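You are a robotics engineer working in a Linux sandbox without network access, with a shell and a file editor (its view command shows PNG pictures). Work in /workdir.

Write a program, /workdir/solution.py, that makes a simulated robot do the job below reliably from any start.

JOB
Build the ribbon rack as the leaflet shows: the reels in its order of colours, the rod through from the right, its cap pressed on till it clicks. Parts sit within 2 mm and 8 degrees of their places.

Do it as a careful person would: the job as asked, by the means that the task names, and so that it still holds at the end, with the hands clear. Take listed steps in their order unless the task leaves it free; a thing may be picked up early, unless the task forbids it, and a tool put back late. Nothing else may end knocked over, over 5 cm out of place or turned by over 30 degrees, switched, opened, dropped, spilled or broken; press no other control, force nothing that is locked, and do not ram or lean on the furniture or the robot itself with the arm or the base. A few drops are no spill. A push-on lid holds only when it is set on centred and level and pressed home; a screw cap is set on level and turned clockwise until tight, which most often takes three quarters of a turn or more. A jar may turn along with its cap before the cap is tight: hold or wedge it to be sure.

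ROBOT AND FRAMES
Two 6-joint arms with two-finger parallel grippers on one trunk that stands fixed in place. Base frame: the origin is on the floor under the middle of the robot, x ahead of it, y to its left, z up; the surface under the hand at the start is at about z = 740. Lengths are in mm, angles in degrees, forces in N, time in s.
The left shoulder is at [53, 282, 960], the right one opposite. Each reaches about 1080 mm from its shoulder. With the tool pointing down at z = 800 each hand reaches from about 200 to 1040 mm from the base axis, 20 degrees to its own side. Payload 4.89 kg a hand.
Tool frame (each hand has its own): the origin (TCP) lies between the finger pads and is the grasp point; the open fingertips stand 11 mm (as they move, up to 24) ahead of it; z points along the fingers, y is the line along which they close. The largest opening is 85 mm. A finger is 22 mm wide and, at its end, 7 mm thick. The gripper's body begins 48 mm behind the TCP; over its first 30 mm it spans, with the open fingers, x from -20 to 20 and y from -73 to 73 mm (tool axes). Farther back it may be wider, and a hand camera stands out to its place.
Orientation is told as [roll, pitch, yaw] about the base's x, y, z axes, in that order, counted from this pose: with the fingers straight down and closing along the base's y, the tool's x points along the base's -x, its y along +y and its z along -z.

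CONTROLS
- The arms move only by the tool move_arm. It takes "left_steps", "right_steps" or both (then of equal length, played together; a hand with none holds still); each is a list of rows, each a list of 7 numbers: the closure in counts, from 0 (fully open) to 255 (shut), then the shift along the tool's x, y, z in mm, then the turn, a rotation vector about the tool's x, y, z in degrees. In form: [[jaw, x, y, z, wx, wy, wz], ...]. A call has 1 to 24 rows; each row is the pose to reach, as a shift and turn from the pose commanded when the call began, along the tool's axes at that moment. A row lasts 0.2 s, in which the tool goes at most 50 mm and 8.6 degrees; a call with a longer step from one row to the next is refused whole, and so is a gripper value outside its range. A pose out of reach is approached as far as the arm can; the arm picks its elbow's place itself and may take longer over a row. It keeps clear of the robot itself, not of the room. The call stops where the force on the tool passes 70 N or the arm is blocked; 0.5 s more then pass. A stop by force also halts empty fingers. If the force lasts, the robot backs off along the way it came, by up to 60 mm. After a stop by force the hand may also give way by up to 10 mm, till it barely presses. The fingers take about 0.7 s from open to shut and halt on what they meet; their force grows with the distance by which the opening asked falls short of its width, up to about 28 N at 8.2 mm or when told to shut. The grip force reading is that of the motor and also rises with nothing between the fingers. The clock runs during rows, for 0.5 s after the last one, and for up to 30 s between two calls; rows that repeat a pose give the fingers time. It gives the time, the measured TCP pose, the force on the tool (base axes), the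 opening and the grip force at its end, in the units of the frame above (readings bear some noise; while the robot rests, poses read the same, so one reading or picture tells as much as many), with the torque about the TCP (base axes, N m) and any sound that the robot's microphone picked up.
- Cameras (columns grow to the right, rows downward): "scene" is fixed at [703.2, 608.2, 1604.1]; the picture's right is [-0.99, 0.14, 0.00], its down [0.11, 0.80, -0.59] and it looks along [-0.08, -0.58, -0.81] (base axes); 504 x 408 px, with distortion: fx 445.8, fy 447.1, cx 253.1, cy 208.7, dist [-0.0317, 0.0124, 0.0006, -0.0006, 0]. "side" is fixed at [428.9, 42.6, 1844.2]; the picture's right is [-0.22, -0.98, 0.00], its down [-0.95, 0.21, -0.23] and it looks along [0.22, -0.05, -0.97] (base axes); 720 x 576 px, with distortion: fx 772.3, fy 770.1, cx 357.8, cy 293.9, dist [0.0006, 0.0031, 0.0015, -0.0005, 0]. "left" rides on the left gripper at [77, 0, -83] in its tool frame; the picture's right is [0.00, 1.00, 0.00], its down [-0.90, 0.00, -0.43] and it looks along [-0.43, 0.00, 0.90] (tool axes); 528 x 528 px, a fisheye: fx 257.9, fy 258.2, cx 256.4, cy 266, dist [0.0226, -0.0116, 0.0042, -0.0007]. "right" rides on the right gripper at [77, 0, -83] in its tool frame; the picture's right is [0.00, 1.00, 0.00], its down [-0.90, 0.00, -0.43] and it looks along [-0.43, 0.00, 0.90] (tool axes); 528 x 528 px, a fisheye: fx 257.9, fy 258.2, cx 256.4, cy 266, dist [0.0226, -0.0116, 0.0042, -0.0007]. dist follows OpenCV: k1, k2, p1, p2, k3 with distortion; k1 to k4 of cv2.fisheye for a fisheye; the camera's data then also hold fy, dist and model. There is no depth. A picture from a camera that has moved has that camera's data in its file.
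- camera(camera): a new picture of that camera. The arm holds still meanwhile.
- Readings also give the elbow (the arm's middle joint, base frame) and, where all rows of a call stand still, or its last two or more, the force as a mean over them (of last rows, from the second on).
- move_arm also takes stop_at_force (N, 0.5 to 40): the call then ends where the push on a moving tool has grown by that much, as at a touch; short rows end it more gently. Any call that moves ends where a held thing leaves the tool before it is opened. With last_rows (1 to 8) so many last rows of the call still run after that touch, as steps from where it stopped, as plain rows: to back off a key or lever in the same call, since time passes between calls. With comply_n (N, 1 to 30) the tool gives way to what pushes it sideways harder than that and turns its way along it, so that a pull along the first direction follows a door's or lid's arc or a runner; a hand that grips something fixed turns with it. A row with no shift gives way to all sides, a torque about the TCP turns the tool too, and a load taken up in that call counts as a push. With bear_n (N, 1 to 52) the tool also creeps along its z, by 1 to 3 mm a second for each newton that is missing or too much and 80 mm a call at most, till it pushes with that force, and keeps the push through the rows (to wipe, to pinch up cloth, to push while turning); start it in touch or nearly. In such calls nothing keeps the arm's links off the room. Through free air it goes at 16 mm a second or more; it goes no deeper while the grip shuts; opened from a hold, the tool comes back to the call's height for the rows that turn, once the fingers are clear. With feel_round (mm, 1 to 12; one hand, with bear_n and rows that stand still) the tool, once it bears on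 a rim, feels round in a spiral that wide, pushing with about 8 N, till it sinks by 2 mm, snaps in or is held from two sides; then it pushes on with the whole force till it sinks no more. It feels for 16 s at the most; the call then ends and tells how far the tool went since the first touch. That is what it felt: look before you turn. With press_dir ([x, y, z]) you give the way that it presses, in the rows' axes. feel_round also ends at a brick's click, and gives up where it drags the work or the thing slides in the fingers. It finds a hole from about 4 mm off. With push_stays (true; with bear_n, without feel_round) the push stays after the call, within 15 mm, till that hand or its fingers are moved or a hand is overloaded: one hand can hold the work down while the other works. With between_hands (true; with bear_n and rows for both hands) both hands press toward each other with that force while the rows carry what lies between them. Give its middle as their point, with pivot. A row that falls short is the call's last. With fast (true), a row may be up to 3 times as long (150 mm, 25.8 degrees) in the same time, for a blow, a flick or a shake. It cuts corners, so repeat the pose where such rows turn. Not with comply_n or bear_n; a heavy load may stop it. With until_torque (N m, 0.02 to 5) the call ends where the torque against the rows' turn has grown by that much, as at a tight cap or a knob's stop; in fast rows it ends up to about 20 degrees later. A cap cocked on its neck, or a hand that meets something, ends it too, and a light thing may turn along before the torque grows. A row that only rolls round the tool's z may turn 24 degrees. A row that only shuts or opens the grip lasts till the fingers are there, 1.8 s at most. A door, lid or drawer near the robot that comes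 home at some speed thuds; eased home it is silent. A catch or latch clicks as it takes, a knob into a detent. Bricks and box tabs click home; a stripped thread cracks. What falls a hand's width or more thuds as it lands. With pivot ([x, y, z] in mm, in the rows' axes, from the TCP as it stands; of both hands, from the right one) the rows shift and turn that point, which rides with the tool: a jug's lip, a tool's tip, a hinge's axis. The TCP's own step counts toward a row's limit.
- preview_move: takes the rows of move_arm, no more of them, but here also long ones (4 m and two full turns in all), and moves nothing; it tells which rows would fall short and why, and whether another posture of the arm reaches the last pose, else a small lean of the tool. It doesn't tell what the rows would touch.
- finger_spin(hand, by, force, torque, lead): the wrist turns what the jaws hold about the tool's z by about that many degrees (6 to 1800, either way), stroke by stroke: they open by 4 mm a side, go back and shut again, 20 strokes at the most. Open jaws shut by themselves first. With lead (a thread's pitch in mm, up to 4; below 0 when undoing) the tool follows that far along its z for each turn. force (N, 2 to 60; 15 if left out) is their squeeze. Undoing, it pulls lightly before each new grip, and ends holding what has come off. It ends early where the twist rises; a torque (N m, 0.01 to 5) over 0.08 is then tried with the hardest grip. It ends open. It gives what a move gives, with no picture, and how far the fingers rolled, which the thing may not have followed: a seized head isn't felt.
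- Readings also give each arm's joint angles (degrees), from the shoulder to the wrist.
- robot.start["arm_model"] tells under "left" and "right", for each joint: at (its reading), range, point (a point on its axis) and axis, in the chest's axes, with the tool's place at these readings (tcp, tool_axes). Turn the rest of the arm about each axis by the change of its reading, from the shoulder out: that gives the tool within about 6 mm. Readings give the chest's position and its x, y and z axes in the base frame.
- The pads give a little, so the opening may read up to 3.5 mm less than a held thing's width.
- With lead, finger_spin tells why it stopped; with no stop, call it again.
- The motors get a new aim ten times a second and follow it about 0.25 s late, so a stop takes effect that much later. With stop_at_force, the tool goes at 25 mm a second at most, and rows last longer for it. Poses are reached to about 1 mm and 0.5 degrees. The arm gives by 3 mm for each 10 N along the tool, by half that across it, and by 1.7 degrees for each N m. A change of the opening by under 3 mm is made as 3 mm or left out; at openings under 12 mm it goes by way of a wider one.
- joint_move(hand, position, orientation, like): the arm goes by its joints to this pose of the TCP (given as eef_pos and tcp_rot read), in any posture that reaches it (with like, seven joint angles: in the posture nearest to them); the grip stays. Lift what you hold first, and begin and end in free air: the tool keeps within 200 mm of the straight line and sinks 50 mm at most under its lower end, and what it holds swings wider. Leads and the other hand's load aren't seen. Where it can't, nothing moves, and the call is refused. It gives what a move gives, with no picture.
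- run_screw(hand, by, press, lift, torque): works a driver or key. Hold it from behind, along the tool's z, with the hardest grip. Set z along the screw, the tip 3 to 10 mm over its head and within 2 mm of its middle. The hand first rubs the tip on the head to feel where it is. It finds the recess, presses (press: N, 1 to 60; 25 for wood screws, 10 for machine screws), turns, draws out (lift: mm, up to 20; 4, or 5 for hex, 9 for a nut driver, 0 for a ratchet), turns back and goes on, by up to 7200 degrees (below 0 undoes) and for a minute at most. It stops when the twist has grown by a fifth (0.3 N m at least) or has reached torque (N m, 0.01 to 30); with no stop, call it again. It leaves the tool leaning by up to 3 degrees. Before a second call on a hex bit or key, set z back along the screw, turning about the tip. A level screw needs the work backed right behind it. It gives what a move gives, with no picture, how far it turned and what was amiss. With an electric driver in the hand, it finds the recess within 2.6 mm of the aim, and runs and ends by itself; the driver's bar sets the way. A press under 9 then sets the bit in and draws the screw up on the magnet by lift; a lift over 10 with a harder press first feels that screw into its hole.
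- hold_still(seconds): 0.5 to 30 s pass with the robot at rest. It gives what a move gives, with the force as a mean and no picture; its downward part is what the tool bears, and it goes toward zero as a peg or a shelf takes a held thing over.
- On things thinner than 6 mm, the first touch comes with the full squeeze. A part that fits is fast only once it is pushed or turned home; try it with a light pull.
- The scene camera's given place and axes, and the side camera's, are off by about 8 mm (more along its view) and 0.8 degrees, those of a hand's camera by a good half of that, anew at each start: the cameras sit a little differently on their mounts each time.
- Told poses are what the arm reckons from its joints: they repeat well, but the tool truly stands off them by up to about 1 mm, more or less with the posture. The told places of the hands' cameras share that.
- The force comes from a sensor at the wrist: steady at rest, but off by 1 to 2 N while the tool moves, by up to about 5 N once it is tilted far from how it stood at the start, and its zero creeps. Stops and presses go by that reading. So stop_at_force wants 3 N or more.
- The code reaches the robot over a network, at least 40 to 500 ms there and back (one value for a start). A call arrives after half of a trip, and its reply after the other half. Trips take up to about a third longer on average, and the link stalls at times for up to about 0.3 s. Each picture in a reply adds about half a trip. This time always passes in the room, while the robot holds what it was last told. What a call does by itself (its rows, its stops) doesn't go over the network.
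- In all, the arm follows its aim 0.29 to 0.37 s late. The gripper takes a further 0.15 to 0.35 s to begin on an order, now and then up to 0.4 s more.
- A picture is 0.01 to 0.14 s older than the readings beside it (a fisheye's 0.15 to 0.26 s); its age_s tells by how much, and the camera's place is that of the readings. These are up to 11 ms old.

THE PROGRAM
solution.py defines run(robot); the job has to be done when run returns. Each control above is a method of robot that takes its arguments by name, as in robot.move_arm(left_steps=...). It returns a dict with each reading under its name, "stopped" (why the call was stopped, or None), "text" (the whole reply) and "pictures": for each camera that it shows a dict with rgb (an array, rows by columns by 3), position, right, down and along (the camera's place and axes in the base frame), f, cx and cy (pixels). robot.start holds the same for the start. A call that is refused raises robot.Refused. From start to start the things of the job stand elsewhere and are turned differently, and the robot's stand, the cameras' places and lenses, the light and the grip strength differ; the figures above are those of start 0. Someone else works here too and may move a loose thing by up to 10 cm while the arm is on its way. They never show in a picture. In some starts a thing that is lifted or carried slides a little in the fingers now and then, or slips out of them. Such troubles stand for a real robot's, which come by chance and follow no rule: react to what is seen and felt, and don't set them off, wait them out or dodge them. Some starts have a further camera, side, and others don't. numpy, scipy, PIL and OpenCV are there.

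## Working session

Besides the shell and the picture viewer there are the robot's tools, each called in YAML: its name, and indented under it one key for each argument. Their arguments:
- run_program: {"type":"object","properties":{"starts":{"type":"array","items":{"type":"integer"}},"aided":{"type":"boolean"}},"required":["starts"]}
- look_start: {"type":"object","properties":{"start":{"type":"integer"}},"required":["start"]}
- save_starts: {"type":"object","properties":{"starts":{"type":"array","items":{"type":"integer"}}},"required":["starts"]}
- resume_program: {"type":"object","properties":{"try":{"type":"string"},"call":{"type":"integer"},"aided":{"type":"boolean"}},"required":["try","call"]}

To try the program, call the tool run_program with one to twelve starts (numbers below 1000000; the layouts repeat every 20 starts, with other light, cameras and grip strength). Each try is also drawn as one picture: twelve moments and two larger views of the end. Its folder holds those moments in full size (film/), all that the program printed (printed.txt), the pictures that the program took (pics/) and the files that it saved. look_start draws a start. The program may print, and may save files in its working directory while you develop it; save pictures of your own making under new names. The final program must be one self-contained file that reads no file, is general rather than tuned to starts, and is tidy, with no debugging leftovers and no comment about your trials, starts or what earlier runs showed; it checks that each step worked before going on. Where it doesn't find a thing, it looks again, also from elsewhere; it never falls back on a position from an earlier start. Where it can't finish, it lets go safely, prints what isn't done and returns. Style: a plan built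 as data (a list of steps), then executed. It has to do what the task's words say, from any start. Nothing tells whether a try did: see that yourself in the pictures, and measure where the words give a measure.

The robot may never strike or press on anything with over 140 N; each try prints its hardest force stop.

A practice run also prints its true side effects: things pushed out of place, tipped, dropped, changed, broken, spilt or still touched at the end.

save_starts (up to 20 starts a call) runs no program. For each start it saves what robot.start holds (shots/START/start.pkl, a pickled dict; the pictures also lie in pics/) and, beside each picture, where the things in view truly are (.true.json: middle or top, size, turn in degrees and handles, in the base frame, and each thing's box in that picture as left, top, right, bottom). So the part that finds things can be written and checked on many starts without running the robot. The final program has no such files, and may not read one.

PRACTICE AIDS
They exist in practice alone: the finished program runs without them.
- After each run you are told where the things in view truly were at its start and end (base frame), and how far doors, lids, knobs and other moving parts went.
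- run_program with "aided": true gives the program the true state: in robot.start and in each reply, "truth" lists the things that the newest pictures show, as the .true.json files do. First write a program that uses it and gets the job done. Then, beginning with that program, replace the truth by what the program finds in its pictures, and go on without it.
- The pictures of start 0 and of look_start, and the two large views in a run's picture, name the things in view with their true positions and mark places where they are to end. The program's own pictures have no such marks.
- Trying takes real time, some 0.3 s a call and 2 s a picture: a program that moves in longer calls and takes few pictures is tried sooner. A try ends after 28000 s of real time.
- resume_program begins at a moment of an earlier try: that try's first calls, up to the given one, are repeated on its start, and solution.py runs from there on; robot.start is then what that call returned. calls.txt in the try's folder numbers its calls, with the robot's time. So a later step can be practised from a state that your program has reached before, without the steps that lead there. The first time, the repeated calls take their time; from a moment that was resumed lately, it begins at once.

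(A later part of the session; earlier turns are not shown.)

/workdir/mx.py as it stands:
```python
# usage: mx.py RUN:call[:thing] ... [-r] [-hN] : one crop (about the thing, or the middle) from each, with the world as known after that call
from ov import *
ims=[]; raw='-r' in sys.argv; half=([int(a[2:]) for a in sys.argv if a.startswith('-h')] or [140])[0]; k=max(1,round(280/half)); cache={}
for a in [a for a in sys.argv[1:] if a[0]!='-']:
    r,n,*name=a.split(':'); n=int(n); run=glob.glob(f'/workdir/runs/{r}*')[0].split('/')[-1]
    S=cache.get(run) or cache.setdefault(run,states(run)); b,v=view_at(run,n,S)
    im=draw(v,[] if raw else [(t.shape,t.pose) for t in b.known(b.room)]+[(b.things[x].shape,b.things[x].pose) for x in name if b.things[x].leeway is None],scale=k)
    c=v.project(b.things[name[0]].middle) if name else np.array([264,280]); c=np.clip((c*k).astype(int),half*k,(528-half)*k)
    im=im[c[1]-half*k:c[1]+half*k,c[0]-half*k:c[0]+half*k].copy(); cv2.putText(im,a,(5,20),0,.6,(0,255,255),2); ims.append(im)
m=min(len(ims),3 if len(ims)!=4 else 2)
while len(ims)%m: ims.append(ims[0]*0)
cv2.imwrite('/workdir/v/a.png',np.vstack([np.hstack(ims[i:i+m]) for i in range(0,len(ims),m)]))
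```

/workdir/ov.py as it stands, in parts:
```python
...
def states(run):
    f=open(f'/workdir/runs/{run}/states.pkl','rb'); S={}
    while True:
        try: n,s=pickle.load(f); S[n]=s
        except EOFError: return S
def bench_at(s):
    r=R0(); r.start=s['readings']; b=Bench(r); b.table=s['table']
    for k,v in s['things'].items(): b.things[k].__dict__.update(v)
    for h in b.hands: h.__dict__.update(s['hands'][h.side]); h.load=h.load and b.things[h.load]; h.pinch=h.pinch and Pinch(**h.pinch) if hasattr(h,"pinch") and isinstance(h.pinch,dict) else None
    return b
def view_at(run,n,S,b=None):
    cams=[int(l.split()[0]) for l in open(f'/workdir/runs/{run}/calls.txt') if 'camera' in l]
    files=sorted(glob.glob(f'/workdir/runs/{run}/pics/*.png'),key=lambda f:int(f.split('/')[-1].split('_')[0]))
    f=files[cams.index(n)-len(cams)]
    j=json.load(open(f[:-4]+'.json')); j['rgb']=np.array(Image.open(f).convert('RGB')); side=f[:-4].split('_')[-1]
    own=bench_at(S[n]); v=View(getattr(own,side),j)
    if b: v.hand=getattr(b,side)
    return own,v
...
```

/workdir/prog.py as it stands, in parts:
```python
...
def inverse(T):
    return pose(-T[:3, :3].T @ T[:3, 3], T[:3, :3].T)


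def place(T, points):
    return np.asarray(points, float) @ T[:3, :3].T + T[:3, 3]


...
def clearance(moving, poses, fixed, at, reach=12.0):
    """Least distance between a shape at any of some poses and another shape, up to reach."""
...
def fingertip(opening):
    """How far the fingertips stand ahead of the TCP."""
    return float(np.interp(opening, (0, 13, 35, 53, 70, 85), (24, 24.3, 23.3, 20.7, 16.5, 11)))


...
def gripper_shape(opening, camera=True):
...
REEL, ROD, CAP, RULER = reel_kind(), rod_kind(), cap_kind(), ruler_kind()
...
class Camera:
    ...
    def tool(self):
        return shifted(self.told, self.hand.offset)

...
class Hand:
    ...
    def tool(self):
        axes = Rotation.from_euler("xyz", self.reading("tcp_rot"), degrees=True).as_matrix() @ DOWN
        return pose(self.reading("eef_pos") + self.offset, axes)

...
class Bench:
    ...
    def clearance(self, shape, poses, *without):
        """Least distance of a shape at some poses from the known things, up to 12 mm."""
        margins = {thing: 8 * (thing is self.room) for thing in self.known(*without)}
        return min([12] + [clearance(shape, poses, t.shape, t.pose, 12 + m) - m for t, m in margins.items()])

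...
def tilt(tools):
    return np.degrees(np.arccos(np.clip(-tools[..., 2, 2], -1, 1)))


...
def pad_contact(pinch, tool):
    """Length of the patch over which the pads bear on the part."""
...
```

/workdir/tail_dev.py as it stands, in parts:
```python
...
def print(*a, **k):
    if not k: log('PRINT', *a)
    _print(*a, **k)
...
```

View /workdir/v/a.png

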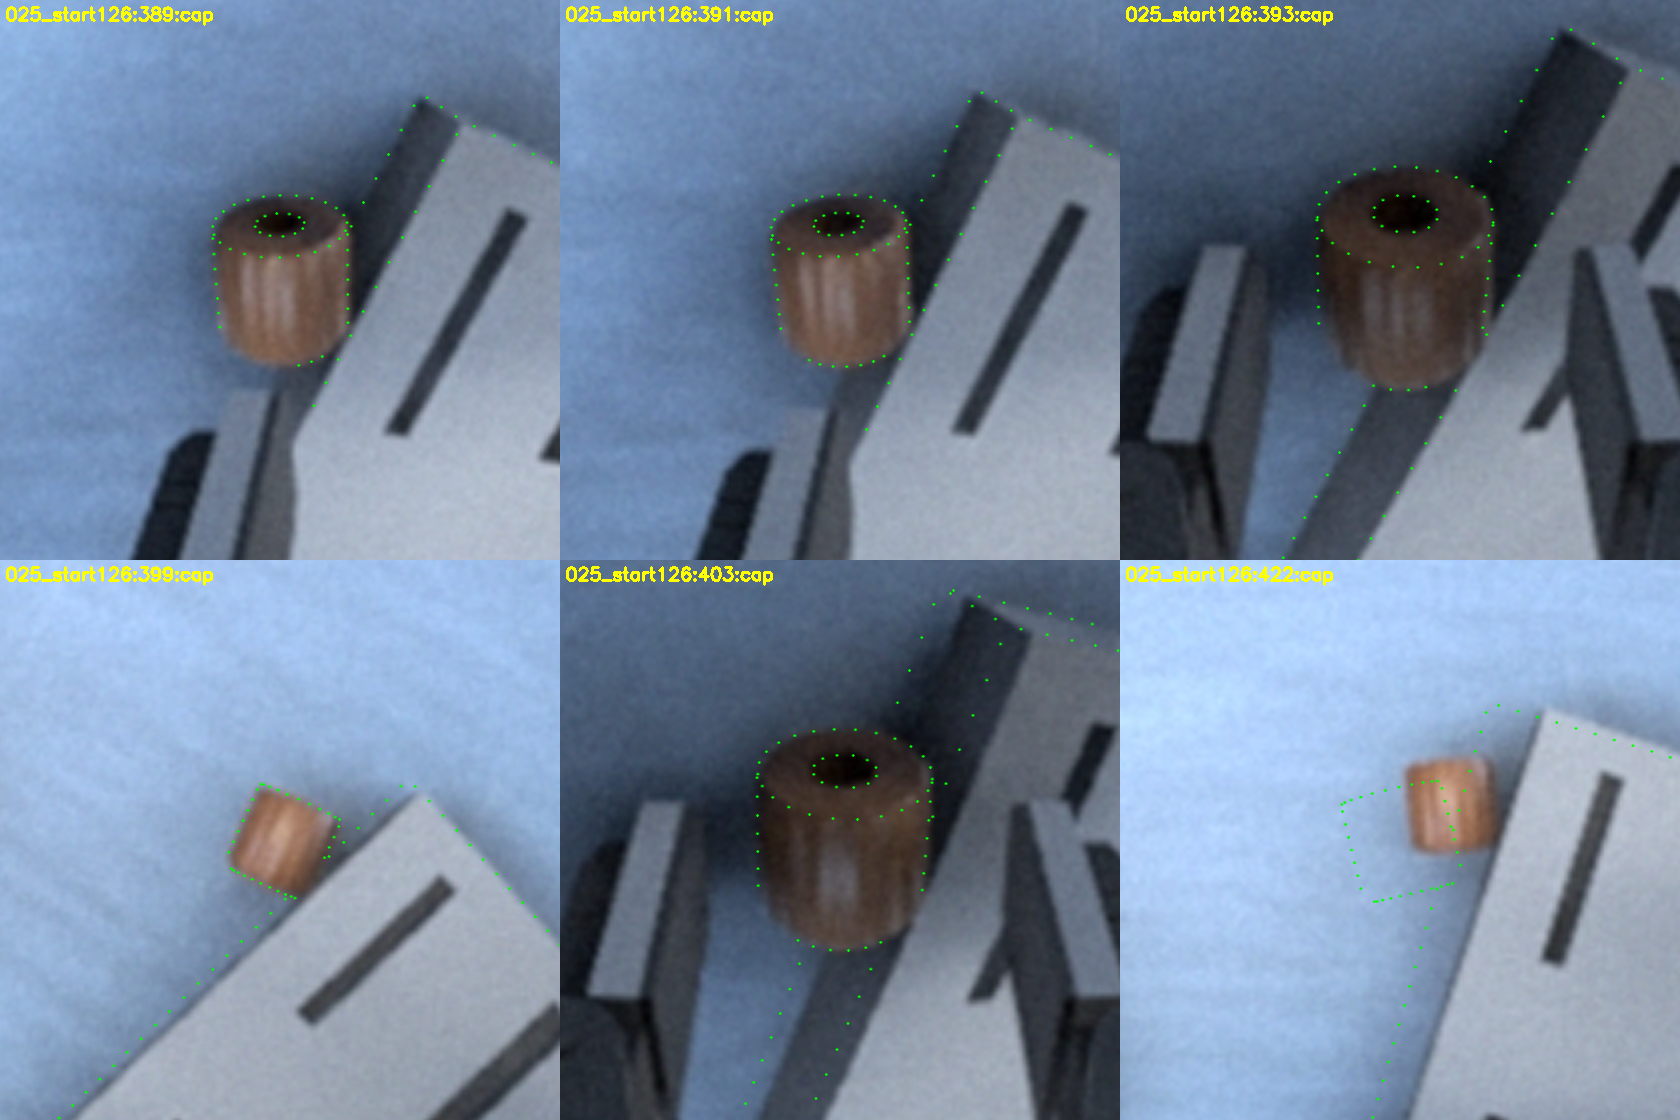

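```bash
cd /workdir && export OMP_NUM_THREADS=1 OPENBLAS_NUM_THREADS=1 && cat ov.py t_case.py && cat > t_z.py <<'EOF'
from ov import *
S=states('025_start126')
for n in (393,403,416):
    b=bench_at(S[n]) if False else None
    b,v=view_at('025_start126',n,S)
    h=b.left; cap=b.things['cap']; hold=inverse(cap.pose)@h.tool
    print(n,'tool',h.tool[:3,3].round(1),'tilt',tilt(h.tool).round(),'cap in tool',(inverse(h.tool)@cap.pose)[:3,3].round(1),'contact',pad_contact(CAP.pinches[0],hold))
    tip=fingertip(22)
    for y in (-11,11,-20,20):
        print('  ',y,place(h.tool,[(-11,y,tip),(11,y,tip)]).round(1).tolist())
    print('  holder clear',b.clearance(gripper_shape(22),[h.tool],cap),b.clearance(gripper_shape(40),[h.tool],cap))
EOF
python3 t_z.py
```

```text
# usage: ov.py RUN n1 n2 ... [-c crop] [-r raw]; draws the program's world on its pictures
from off import *
import json
from PIL import Image
def states(run):
    f=open(f'/workdir/runs/{run}/states.pkl','rb'); S={}
    while True:
        try: n,s=pickle.load(f); S[n]=s
        except EOFError: return S
def bench_at(s):
    r=R0(); r.start=s['readings']; b=Bench(r); b.table=s['table']
    for k,v in s['things'].items(): b.things[k].__dict__.update(v)
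    for h in b.hands: h.__dict__.update(s['hands'][h.side]); h.load=h.load and b.things[h.load]; h.pinch=h.pinch and Pinch(**h.pinch) if hasattr(h,"pinch") and isinstance(h.pinch,dict) else None
    return b
def view_at(run,n,S,b=None):
    cams=[int(l.split()[0]) for l in open(f'/workdir/runs/{run}/calls.txt') if 'camera' in l]
    files=sorted(glob.glob(f'/workdir/runs/{run}/pics/*.png'),key=lambda f:int(f.split('/')[-1].split('_')[0]))
    f=files[cams.index(n)-len(cams)]
    j=json.load(open(f[:-4]+'.json')); j['rgb']=np.array(Image.open(f).convert('RGB')); side=f[:-4].split('_')[-1]
    own=bench_at(S[n]); v=View(getattr(own,side),j)
    if b: v.hand=getattr(b,side)
    return own,v
if __name__=='__main__':
    run=glob.glob(f'/workdir/runs/{sys.argv[1]}*')[0].split('/')[-1]; S=states(run); ims=[]
    args=sys.argv[2:]; raw='-r' in args; full='-f' in args
    for n in [int(a) for a in args if a[0]!='-']:
        b,v=view_at(run,n,S)
        im=draw(v,[] if raw else [(t.shape,t.pose) for t in b.known(b.room)],scale=2)
        im=cv2.resize(im,None,fx=.62,fy=.62,interpolation=cv2.INTER_AREA) if full else im[300:940,200:840]
        cv2.putText(im,str(n),(5,20),0,.7,(0,255,255),2); ims.append(im)
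    k=min(len(ims),3 if len(ims)!=4 else 2)
    while len(ims)%k: ims.append(ims[0]*0)
    cv2.imwrite('/workdir/v/a.png',np.vstack([np.hstack(ims[i:i+k]) for i in range(0,len(ims),k)]))
# usage: t_case.py RUN:call:thing ... : what the planner does with a part as it lay
from ov import *
import time
for a in sys.argv[1:]:
    r,n,name=a.split(':'); run=glob.glob(f'/workdir/runs/{r}*')[0].split('/')[-1]; b=bench_at(states(run)[int(n)]); t=b.things[name]; k=t.kind; t.spurned=[]
    if t.leeway is None: t.leeway=LOOSE
    print(a,t.middle.round(),t.pose[2,:3].round(2))
    show=lambda g:g and f"{g.hand.side} c{g.cost:.1f} t{tilt(g.start @ g.tool):.0f}/{tilt(g.goal @ g.tool):.0f}"
    rack=b.base.pose; t0=time.time()
    goals=[rack@t.home@turn(X,l)@w for l in k.leans for w in k.twins]
    print('  seat',show(choose_grip(b,t,t.pose,k.pinches[0],goals,rack[:3,:3]@k.approach,{'cap':[b.left],'rod':[b.right]}.get(name))),round(time.time()-t0,1))
    spots=free_spots(b,t,np.array([540,40]))[:12:8]
    for slack,p in itertools.product((18,8),k.pinches):
        t0=time.time(); g=choose_grip(b,t,t.pose,replace(p,slack=slack),[x for s in spots for x in resting_poses(k,s,p.onto)],18*Z)
        print('  ',p.width,slack,show(g),round(time.time()-t0,1))
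393 tool [681.8 196.2 772. ] tilt 30.0 cap in tool [13.6 -1.7 22.6] contact 13.5
   -11 [[693.5, 201.2, 746.5], [672.0, 196.7, 745.2]]
   11 [[689.0, 219.7, 757.5], [667.5, 215.2, 756.2]]
   -20 [[695.3, 193.6, 742.0], [673.8, 189.2, 740.7]]
   20 [[687.2, 227.3, 762.0], [665.7, 222.8, 760.8]]
  holder clear 3.059122206160371 4.833430588621251
403 tool [679.4 202.2 771.8] tilt 30.0 cap in tool [12.9 -1.5 23.4] contact 17.500000000000004
   -11 [[690.0, 206.0, 745.6], [668.1, 203.5, 745.6]]
   11 [[687.8, 224.9, 756.7], [666.0, 222.4, 756.7]]
   -20 [[690.9, 198.3, 741.1], [669.0, 195.7, 741.1]]
   20 [[686.9, 232.6, 761.2], [665.1, 230.1, 761.2]]
  holder clear 2.478145101160896 6.596861369947289
416 tool [678.3 206.  771.9] tilt 30.0 cap in tool [13.2 -1.8 23.2] contact 17.0
   -11 [[689.0, 209.6, 745.7], [667.1, 207.1, 745.7]]
   11 [[686.8, 228.6, 756.6], [664.9, 226.1, 756.6]]
   -20 [[689.8, 201.8, 741.2], [668.0, 199.4, 741.2]]
   20 [[685.9, 236.3, 761.1], [664.0, 233.8, 761.1]]
  holder clear 2.4723185344893928 8.167983533831944
```

```bash
cd /workdir && awk '/STEP cap/{f=1} f' runs/025_start124/log.txt | cut -c1-150 | grep -v "in_rack\|None" | head -70; echo ======; awk '/STEP divider 3/{f=1} /STEP divider 4/{f=0} f' runs/025_start124/log.txt | cut -c1-150 | grep  "PRINT\|grip\|find\|fingers" | head -50
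```

```text
[634 1594s] STEP cap cpu 454
[634 1594s]   grip cap w22+18 left c6.0 t49/41 s0
[637 1610s]   sight cap m1.52 q0.67 n38 moved[-1.8  0.7  0.1] 0.0deg cpu0.1 
[639 1614s]   sight cap m1.58 q0.88 n30 moved[-3.1  0.5  0.7] 0.0deg cpu0.1 
[640 1616s]   fingers left 0 -> 22.0
[642 1625s]   ! practice drop [] ('left', array([710.1,  80.6, 843.4]), array([-3.3,  0.7, -1.3]))
[642 1625s] PRINT cap: the cap has left the left hand
[646 1634s]   search cap 1 views rests 1.73[715.  48. 751.] 1.73[715.  48. 751.] 1.21[706.  43. 820.]
[646 1634s]   find cap True 
[646 1634s] STEP cap cpu 459
[646 1634s]   grip cap w22+18 left c4.5 t45/0 s0
[648 1669s]   sight cap m0.80 q0.44 n15 moved[ 0.7 -6.7 -0. ] 1.7deg cpu0.1 
[648 1669s] PRINT cap: no hand can get at the cap
[653 1710s]   search cap 1 views rests 1.71[693.  47. 751.] 1.67[693.  47. 751.] 1.64[693.  47. 751.]
[653 1710s]   find cap True 
[653 1710s] STEP cap cpu 708
[653 1710s]   grip cap w22+18 left c2.9 t30/0 s0
[656 1746s]   sight cap m1.11 q0.57 n20 moved[ 0.4 -1.2 -0.1] 2.8deg cpu0.1 
[658 1750s]   sight cap m0.78 q0.56 n19 moved[  1.2 -12.5   0.2] 4.7deg cpu0.1 
[658 1750s] PRINT cap: the cap is not where it was
[662 1758s]   search cap 1 views rests 1.69[715.  49. 751.] 1.65[693.  47. 751.] 1.65[693.  47. 751.]
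[662 1758s]   find cap True 
[662 1758s] STEP cap cpu 854
[662 1758s]   grip cap w22+18 left c3.2 t30/0 s0
[665 1796s]   sight cap m1.60 q0.69 n20 moved[ 0.4  0.1 -0. ] 0.9deg cpu0.1 
[667 1799s]   sight cap m1.51 q0.64 n18 moved[ 0.1 -0.1 -0.1] 0.1deg cpu0.1 
[669 1802s]   fingers left 0 -> 22.0
[672 1807s]   held cap m1.28 q0.60 n12 moved[ 0.4 -2.9  6.8] 0.0deg cpu0.2  w 22.0
[673 1810s]   ! stopped in row 7 (left hand): the force on the tool changed by as much as w [] ('left', array([558.7, 141.9, 776.7]), array([-0.9, -0.
[674 1811s]   fingers left 28 -> 28.1
[676 1813s]   sight cap m1.47 q0.53 n19 moved[-1. 12. -0.] 1.4deg cpu0.1 
[676 1813s]   grip cap w22+18 left c1.6 t4/4 s0
[678 1820s]   sight cap m1.19 q0.43 n25 moved[ 2.  -4.2 -0. ] 2.0deg cpu0.1 
[678 1820s]   grip cap w22+18 left c1.6 t4/4 s0
[680 1824s]   sight cap m1.35 q0.55 n32 moved[ 6.3 -0.   0. ] 1.7deg cpu0.1 
[682 1828s]   sight cap m1.28 q0.56 n29 moved[ 0.8 -0.4  0.1] 2.4deg cpu0.1 
[684 1832s]   fingers left 0 -> 22.0
[688 1844s]   held cap m0.64 q0.50 n16 moved[-0.3  0.3 14.8] 0.1deg cpu0.2  w 22.0
[688 1844s] PRINT cap: the cap does not show in the fingers
[693 1856s]   held cap m0.69 q0.23 n7 moved[ 0.9 -0.2  0.6] 0.1deg cpu0.2  w 22.0
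[695 1860s]   fingers left 28 -> 28.1
[697 1862s]   sight cap m1.30 q0.48 n28 moved[ 2.  -3.6  0. ] 1.9deg cpu0.1 
[697 1862s] STEP cap cpu 1008
[697 1862s]   grip cap w22+18 left c1.4 t17/7 s0
[699 1868s]   sight cap m1.20 q0.39 n22 moved[-0.4 -1.6  0. ] 14.5deg cpu0.1 
[699 1868s]   grip cap w22+18 left c1.3 t17/7 s0
[701 1872s]   sight cap m1.16 q0.39 n22 moved[-0.2 -0.6  0. ] 3.9deg cpu0.2 
[701 1872s]   grip cap w22+18 left c1.3 t17/7 s0
[703 1877s]   sight cap m1.18 q0.44 n25 moved[-0.8  0.1 -0. ] 0.5deg cpu0.1 
[705 1881s]   sight cap m1.19 q0.46 n23 moved[ 1.  -4.3 -0. ] 3.6deg cpu0.2 
[706 1883s]   grip cap w22+18 left c1.3 t4/4 s0
[708 1888s]   sight cap m1.18 q0.45 n26 moved[-0.3 -1.2  0. ] 3.8deg cpu0.2 
[708 1888s] PRINT cap: the cap could not be gripped
[710 1891s] STEP cap cpu 1020
[710 1891s]   grip cap w22+18 left c1.4 t4/4 s0
[712 1896s]   sight cap m1.29 q0.48 n28 moved[ 1.1 -0.8  0. ] 3.0deg cpu0.1 
[714 1899s]   sight cap m1.28 q0.46 n24 moved[ 2.4 -5.2  0.1] 1.7deg cpu0.1 
[715 1901s]   fingers left 0 -> 22.0
[719 1911s]   held cap m0.41 q0.28 n9 moved[-0.   2.5 -2. ] 0.1deg cpu0.2  w 22.0
[719 1911s] PRINT cap: the cap does not show in the fingers
[724 1923s]   held cap m0.76 q0.30 n9 moved[-0.8 -0.4 -0.5] 0.0deg cpu0.2  w 22.0
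[726 1927s]   fingers left 28 -> 28.1
[728 1929s]   sight cap m1.38 q0.55 n32 moved[ 1.4 -2.1  0. ] 1.5deg cpu0.1 
[728 1929s] STEP cap cpu 1024
[728 1929s]   grip cap w22+18 left c1.4 t17/7 s0
[730 1935s]   sight cap m1.14 q0.40 n23 moved[ 1.3 -0.5  0.1] 2.0deg cpu0.1 
[732 1938s]   sight cap m1.21 q0.51 n26 moved[-0.3  0.3 -0. ] 2.6deg cpu0.2 
[733 1940s]   grip cap w22+18 left c1.3 t17/7 s0
[735 1945s]   sight cap m1.16 q0.37 n21 moved[ 2.7 -7.8 -0. ] 5.7deg cpu0.1 
[737 1949s]   sight cap m1.19 q0.46 n23 moved[ 1.2 -5.9 -0. ] 2.5deg cpu0.1 
======
[150 397s]   grip divider 3 w48+18 left c1.8 t4/4 s0
[155 407s]   fingers left 0 -> 48.1
[160 418s] PRINT divider 3: the divider 3 has left the left hand
[168 439s]   find divider 3 True err[ 7.3 -0.1 -3. ]
[168 439s]   grip divider 3 w48+18 None
[168 439s]   grip divider 3 w48+18 None
[168 439s]   grip divider 3 w66+18 None
[168 439s]   grip divider 3 w5+18 None
[168 439s]   grip divider 3 w48+8 None
[168 439s]   grip divider 3 w66+8 None
[168 439s]   grip divider 3 w5+8 None
[168 439s]   grip divider 3 w48+18 None
[168 439s]   grip divider 3 w66+18 None
[168 439s]   grip divider 3 w5+18 left c1.9 t1/11 s0
[171 480s]   grip divider 3 w5+18 left c1.3 t3/8 s0
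[176 488s]   grip divider 3 w5+18 right c2.0 t9/8 s0
[179 498s]   grip divider 3 w5+18 right c1.6 t10/0 s0
[184 506s]   fingers right 0 -> 4.9
[188 513s]   fingers right 11 -> 10.7
[190 515s]   grip divider 3 w48+18 None
[190 515s]   grip divider 3 w48+18 None
[190 515s]   grip divider 3 w66+18 left c7.4 t53/38 s6
[197 564s]   fingers left 0 -> 66.1
[201 574s]   fingers left 72 -> 71.9
[203 576s]   grip divider 3 w48+18 left c9.9 t41/49 s4
[209 590s]   fingers left 0 -> 48.1
[212 597s] PRINT divider 3: the divider 3 does not show in the fingers
[218 608s]   fingers left 54 -> 53.9
[220 610s] PRINT divider 3: the divider 3 is not where it was
[225 623s]   find divider 3 True err[1.7 1.3 9. ]
[225 623s]   grip divider 3 w48+18 right c1.6 t4/4 s0
[227 630s]   grip divider 3 w48+18 right c1.7 t4/4 s0
[233 640s]   fingers right 0 -> 63.2
[234 641s]   fingers right 66 -> 66.7
[235 643s]   grip divider 3 w48+18 right c1.7 t4/4 s0
[238 651s]   grip divider 3 w48+18 right c1.8 t4/4 s0
[245 667s]   fingers right 0 -> 58.3
[246 670s]   fingers right 66 -> 66.4
[247 671s] PRINT divider 3: the divider 3 could not be gripped
[249 674s]   grip divider 3 w48+18 right c1.8 t4/4 s0
[252 683s]   grip divider 3 w48+18 right c1.9 t8/8 s0
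[259 699s]   fingers right 0 -> 58.3
[260 701s]   fingers right 66 -> 66.7
[261 702s]   grip divider 3 w48+18 right c1.9 t8/8 s0
[264 711s]   grip divider 3 w48+18 right c2.0 t8/8 s0
[271 727s] PRINT divider 3: the divider 3 could not be gripped
[273 729s]   grip divider 3 w48+18 right c2.0 t8/8 s0
[280 744s]   grip divider 3 w48+18 right c2.6 t23/23 s0
[284 750s] PRINT divider 3: the divider 3 is not where it was
[291 767s]   find divider 3 True err[ 0.  -0.9  0.1]
```

```bash
cd /workdir && export OMP_NUM_THREADS=1 OPENBLAS_NUM_THREADS=1 && python3 mx.py 025_start124:646:cap 025_start124:648:cap 025_start124:658:cap 025_start124:667:cap 025_start124:672:cap 025_start124:676:cap 025_start124:682:cap 025_start124:688:cap 025_start124:703:cap -h70 && python3 -c "
import cv2;a=cv2.imread('v/a.png');cv2.imwrite('v/a.png',cv2.resize(a,None,fx=.75,fy=.75,interpolation=cv2.INTER_AREA))"
```

```text
(no output)
```

View /workdir/v/a.png

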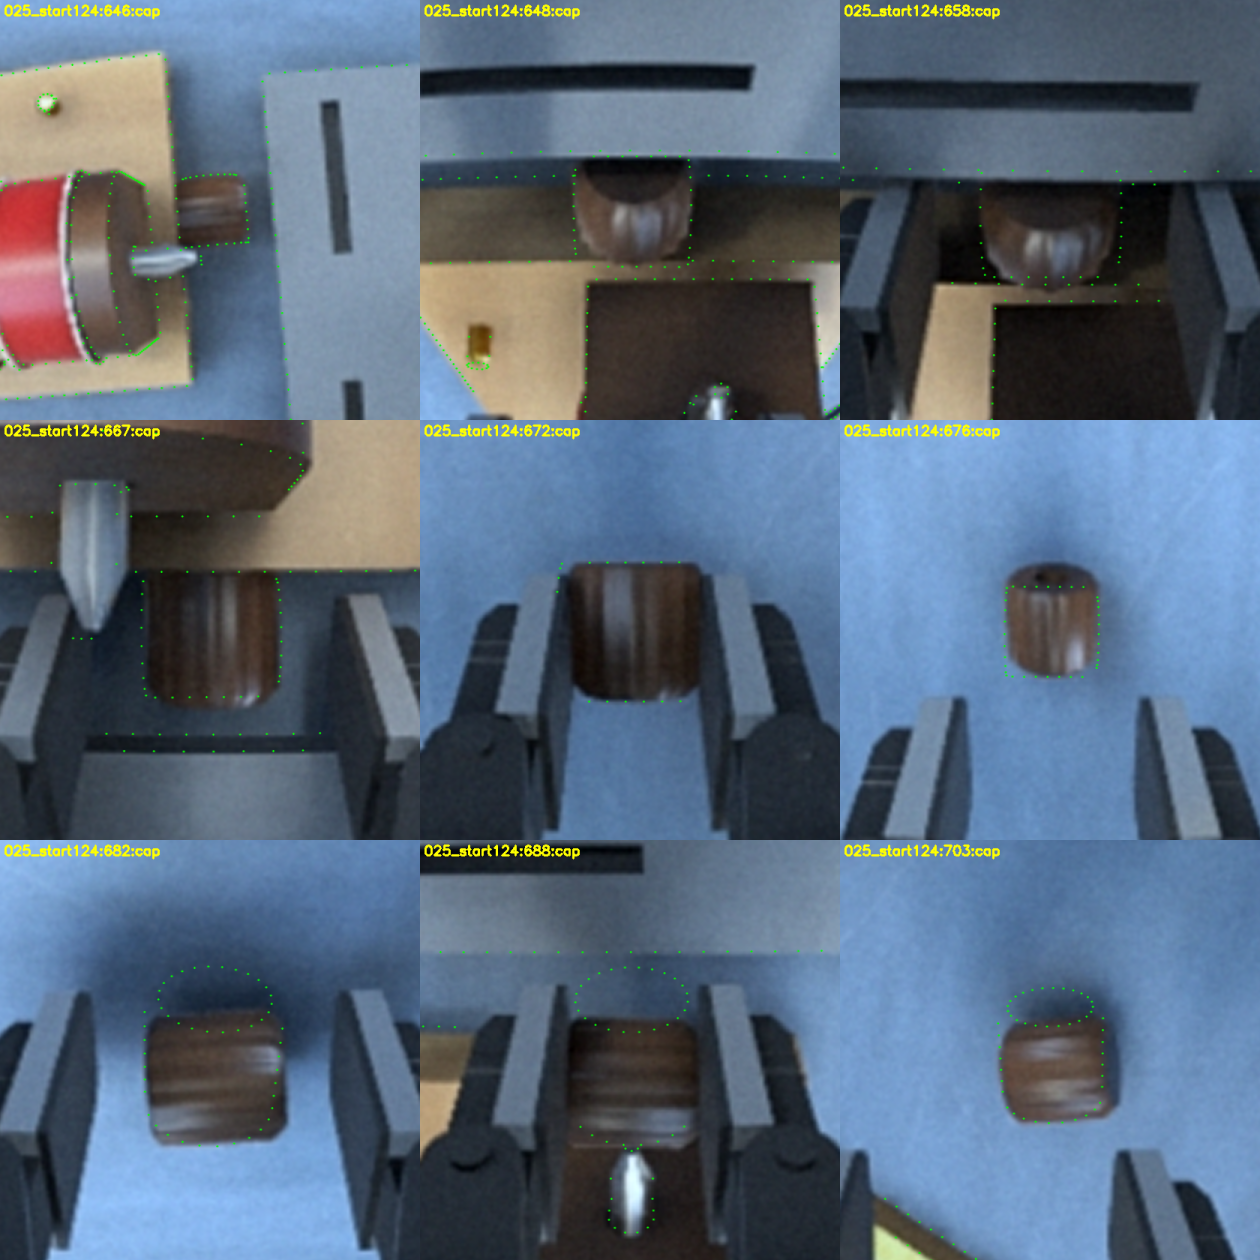

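```bash
cd /workdir && export OMP_NUM_THREADS=1 OPENBLAS_NUM_THREADS=1 && awk '/^\[200 /{f=1} /^\[236 /{f=0} f' runs/025_start124/log.txt | cut -c1-150 | grep -v None; python3 mx.py "025_start124:168:divider 3" "025_start124:203:divider 3" "025_start124:208:divider 3" "025_start124:212:divider 3" "025_start124:220:divider 3" "025_start124:225:divider 3" "025_start124:229:divider 3" "025_start124:242:divider 3" "025_start124:291:divider 3" -h140 2>&1 | tail -3
```

```text
    f=files[cams.index(n)-len(cams)]
            ~~~~~~~~~~^^^
ValueError: 242 is not in list
```

```bash
cd /workdir && export OMP_NUM_THREADS=1 OPENBLAS_NUM_THREADS=1 && awk '/^\[201 /{f=1} /^\[246 /{f=0} f' runs/025_start124/log.txt | cut -c1-150 | grep -v None; python3 mx.py "025_start124:168:divider 3" "025_start124:203:divider 3" "025_start124:208:divider 3" "025_start124:212:divider 3" "025_start124:220:divider 3" "025_start124:225:divider 3" "025_start124:229:divider 3" "025_start124:232:divider 3" "025_start124:291:divider 3" -h140 2>&1 | tail -3;  python3 -c "
import cv2;a=cv2.imread('v/a.png');cv2.imwrite('v/a.png',cv2.resize(a,None,fx=.75,fy=.75,interpolation=cv2.INTER_AREA))"
```

```text
[201 574s]   fingers left 72 -> 71.9
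[203 576s]   sight divider 3 m1.24 q0.38 n38 moved[2.2 6.9 0.1] 5.1deg cpu0.2 err[ 2.2 -1.1  0.6]
[203 576s]   grip divider 3 w48+18 left c9.9 t41/49 s4
[206 583s]   sight divider 3 m1.18 q0.38 n28 moved[-0.5  0.6 -0. ] 0.8deg cpu0.2 err[ 1.7 -0.5  0.5]
[208 587s]   sight divider 3 m1.12 q0.34 n25 moved[-0.6  0.2  0.4] 0.1deg cpu0.2 err[ 1.1 -0.3  0.9]
[209 590s]   fingers left 0 -> 48.1
[212 597s]   held divider 3 m0.44 q0.14 n6 moved[-0.1 -3.5  1.5] 4.7deg cpu0.2 err[ 0.1 -0.2  0.1] w 48.1
[212 597s] PRINT divider 3: the divider 3 does not show in the fingers
[216 604s]   held divider 3 m0.58 q0.18 n10 moved[-0.1  0.7  0.2] 0.3deg cpu0.2 err[-0.4 -0.2  1.2] w 48.1
[218 608s]   fingers left 54 -> 53.9
[220 610s]   sight divider 3 m-0.34 q0.08 n7 moved[-0.6  2.9 -0.1] 0.5deg cpu0.2 err[60. 35.  9.]
[220 610s] PRINT divider 3: the divider 3 is not where it was
[225 623s]   in_rack divider 3 1 q0.00 n0 [-0.  0. -0.]
[225 623s]   search divider 3 1 views rests 2.07[ 462. -294.  740.] 2.03[ 431. -312.  764.] 1.90[ 465. -292.  757.]
[225 623s]   find divider 3 True err[1.7 1.3 9. ]
[225 623s] STEP divider 3 cpu 265
[225 623s]   grip divider 3 w48+18 right c1.6 t4/4 s0
[227 630s]   sight divider 3 m0.97 q0.38 n35 moved[-9.2 -5.8 -0. ] 0.3deg cpu0.2 err[-7.5 -4.5  9. ]
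[227 630s]   grip divider 3 w48+18 right c1.7 t4/4 s0
[229 632s]   sight divider 3 m0.99 q0.40 n37 moved[-0.  -0.4  0. ] 0.2deg cpu0.2 err[-7.6 -4.9  9. ]
[230 636s]   ! stopped in row 13 (right hand): the force on the tool changed by as much as [] ('right', array([ 454.4, -300.6,  795.6]), array([ 0.2, 
[231 636s]   sight divider 3 m0.93 q0.35 n32 moved[-0.9  0.   0. ] 0.4deg cpu0.2 err[-8.5 -4.8  9.1]
[233 640s]   fingers right 0 -> 63.2
[234 641s]   fingers right 66 -> 66.7
[235 643s]   grip divider 3 w48+18 right c1.7 t4/4 s0
[238 651s]   sight divider 3 m0.93 q0.38 n35 moved[-7.4 -3.4 -0. ] 0.0deg cpu0.2 err[-7.9 -5.2  9.1]
[238 651s]   grip divider 3 w48+18 right c1.8 t4/4 s0
[241 660s]   sight divider 3 m0.99 q0.38 n35 moved[ 0.2  0.2 -0. ] 0.0deg cpu0.2 err[-7.7 -5.   9. ]
[242 663s]   ! stopped in row 11 (right hand): the force on the tool changed by as much as [] ('right', array([ 446.8, -303.7,  795.7]), array([0.1, 0
[243 663s]   sight divider 3 m0.96 q0.37 n34 moved[-0.3 -0.2 -0. ] 0.1deg cpu0.2 err[-8.  -5.2  9. ]
[245 667s]   fingers right 0 -> 58.3
    f=files[cams.index(n)-len(cams)]
            ~~~~~~~~~~^^^
ValueError: 232 is not in list
```

```bash
cd /workdir && export OMP_NUM_THREADS=1 OPENBLAS_NUM_THREADS=1 && sed -i 's|^cv2.imwrite.*|out=np.vstack([np.hstack(ims[i:i+m]) for i in range(0,len(ims),m)]); z=min(1,1260/out.shape[1]); cv2.imwrite("/workdir/v/a.png",cv2.resize(out,None,fx=z,fy=z,interpolation=cv2.INTER_AREA))|' mx.py && python3 mx.py "025_start124:168:divider 3" "025_start124:203:divider 3" "025_start124:208:divider 3" "025_start124:212:divider 3" "025_start124:220:divider 3" "025_start124:225:divider 3" "025_start124:229:divider 3" "025_start124:231:divider 3" "025_start124:291:divider 3" -h110 2>&1 | tail -3
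```

```text
(no output)
```

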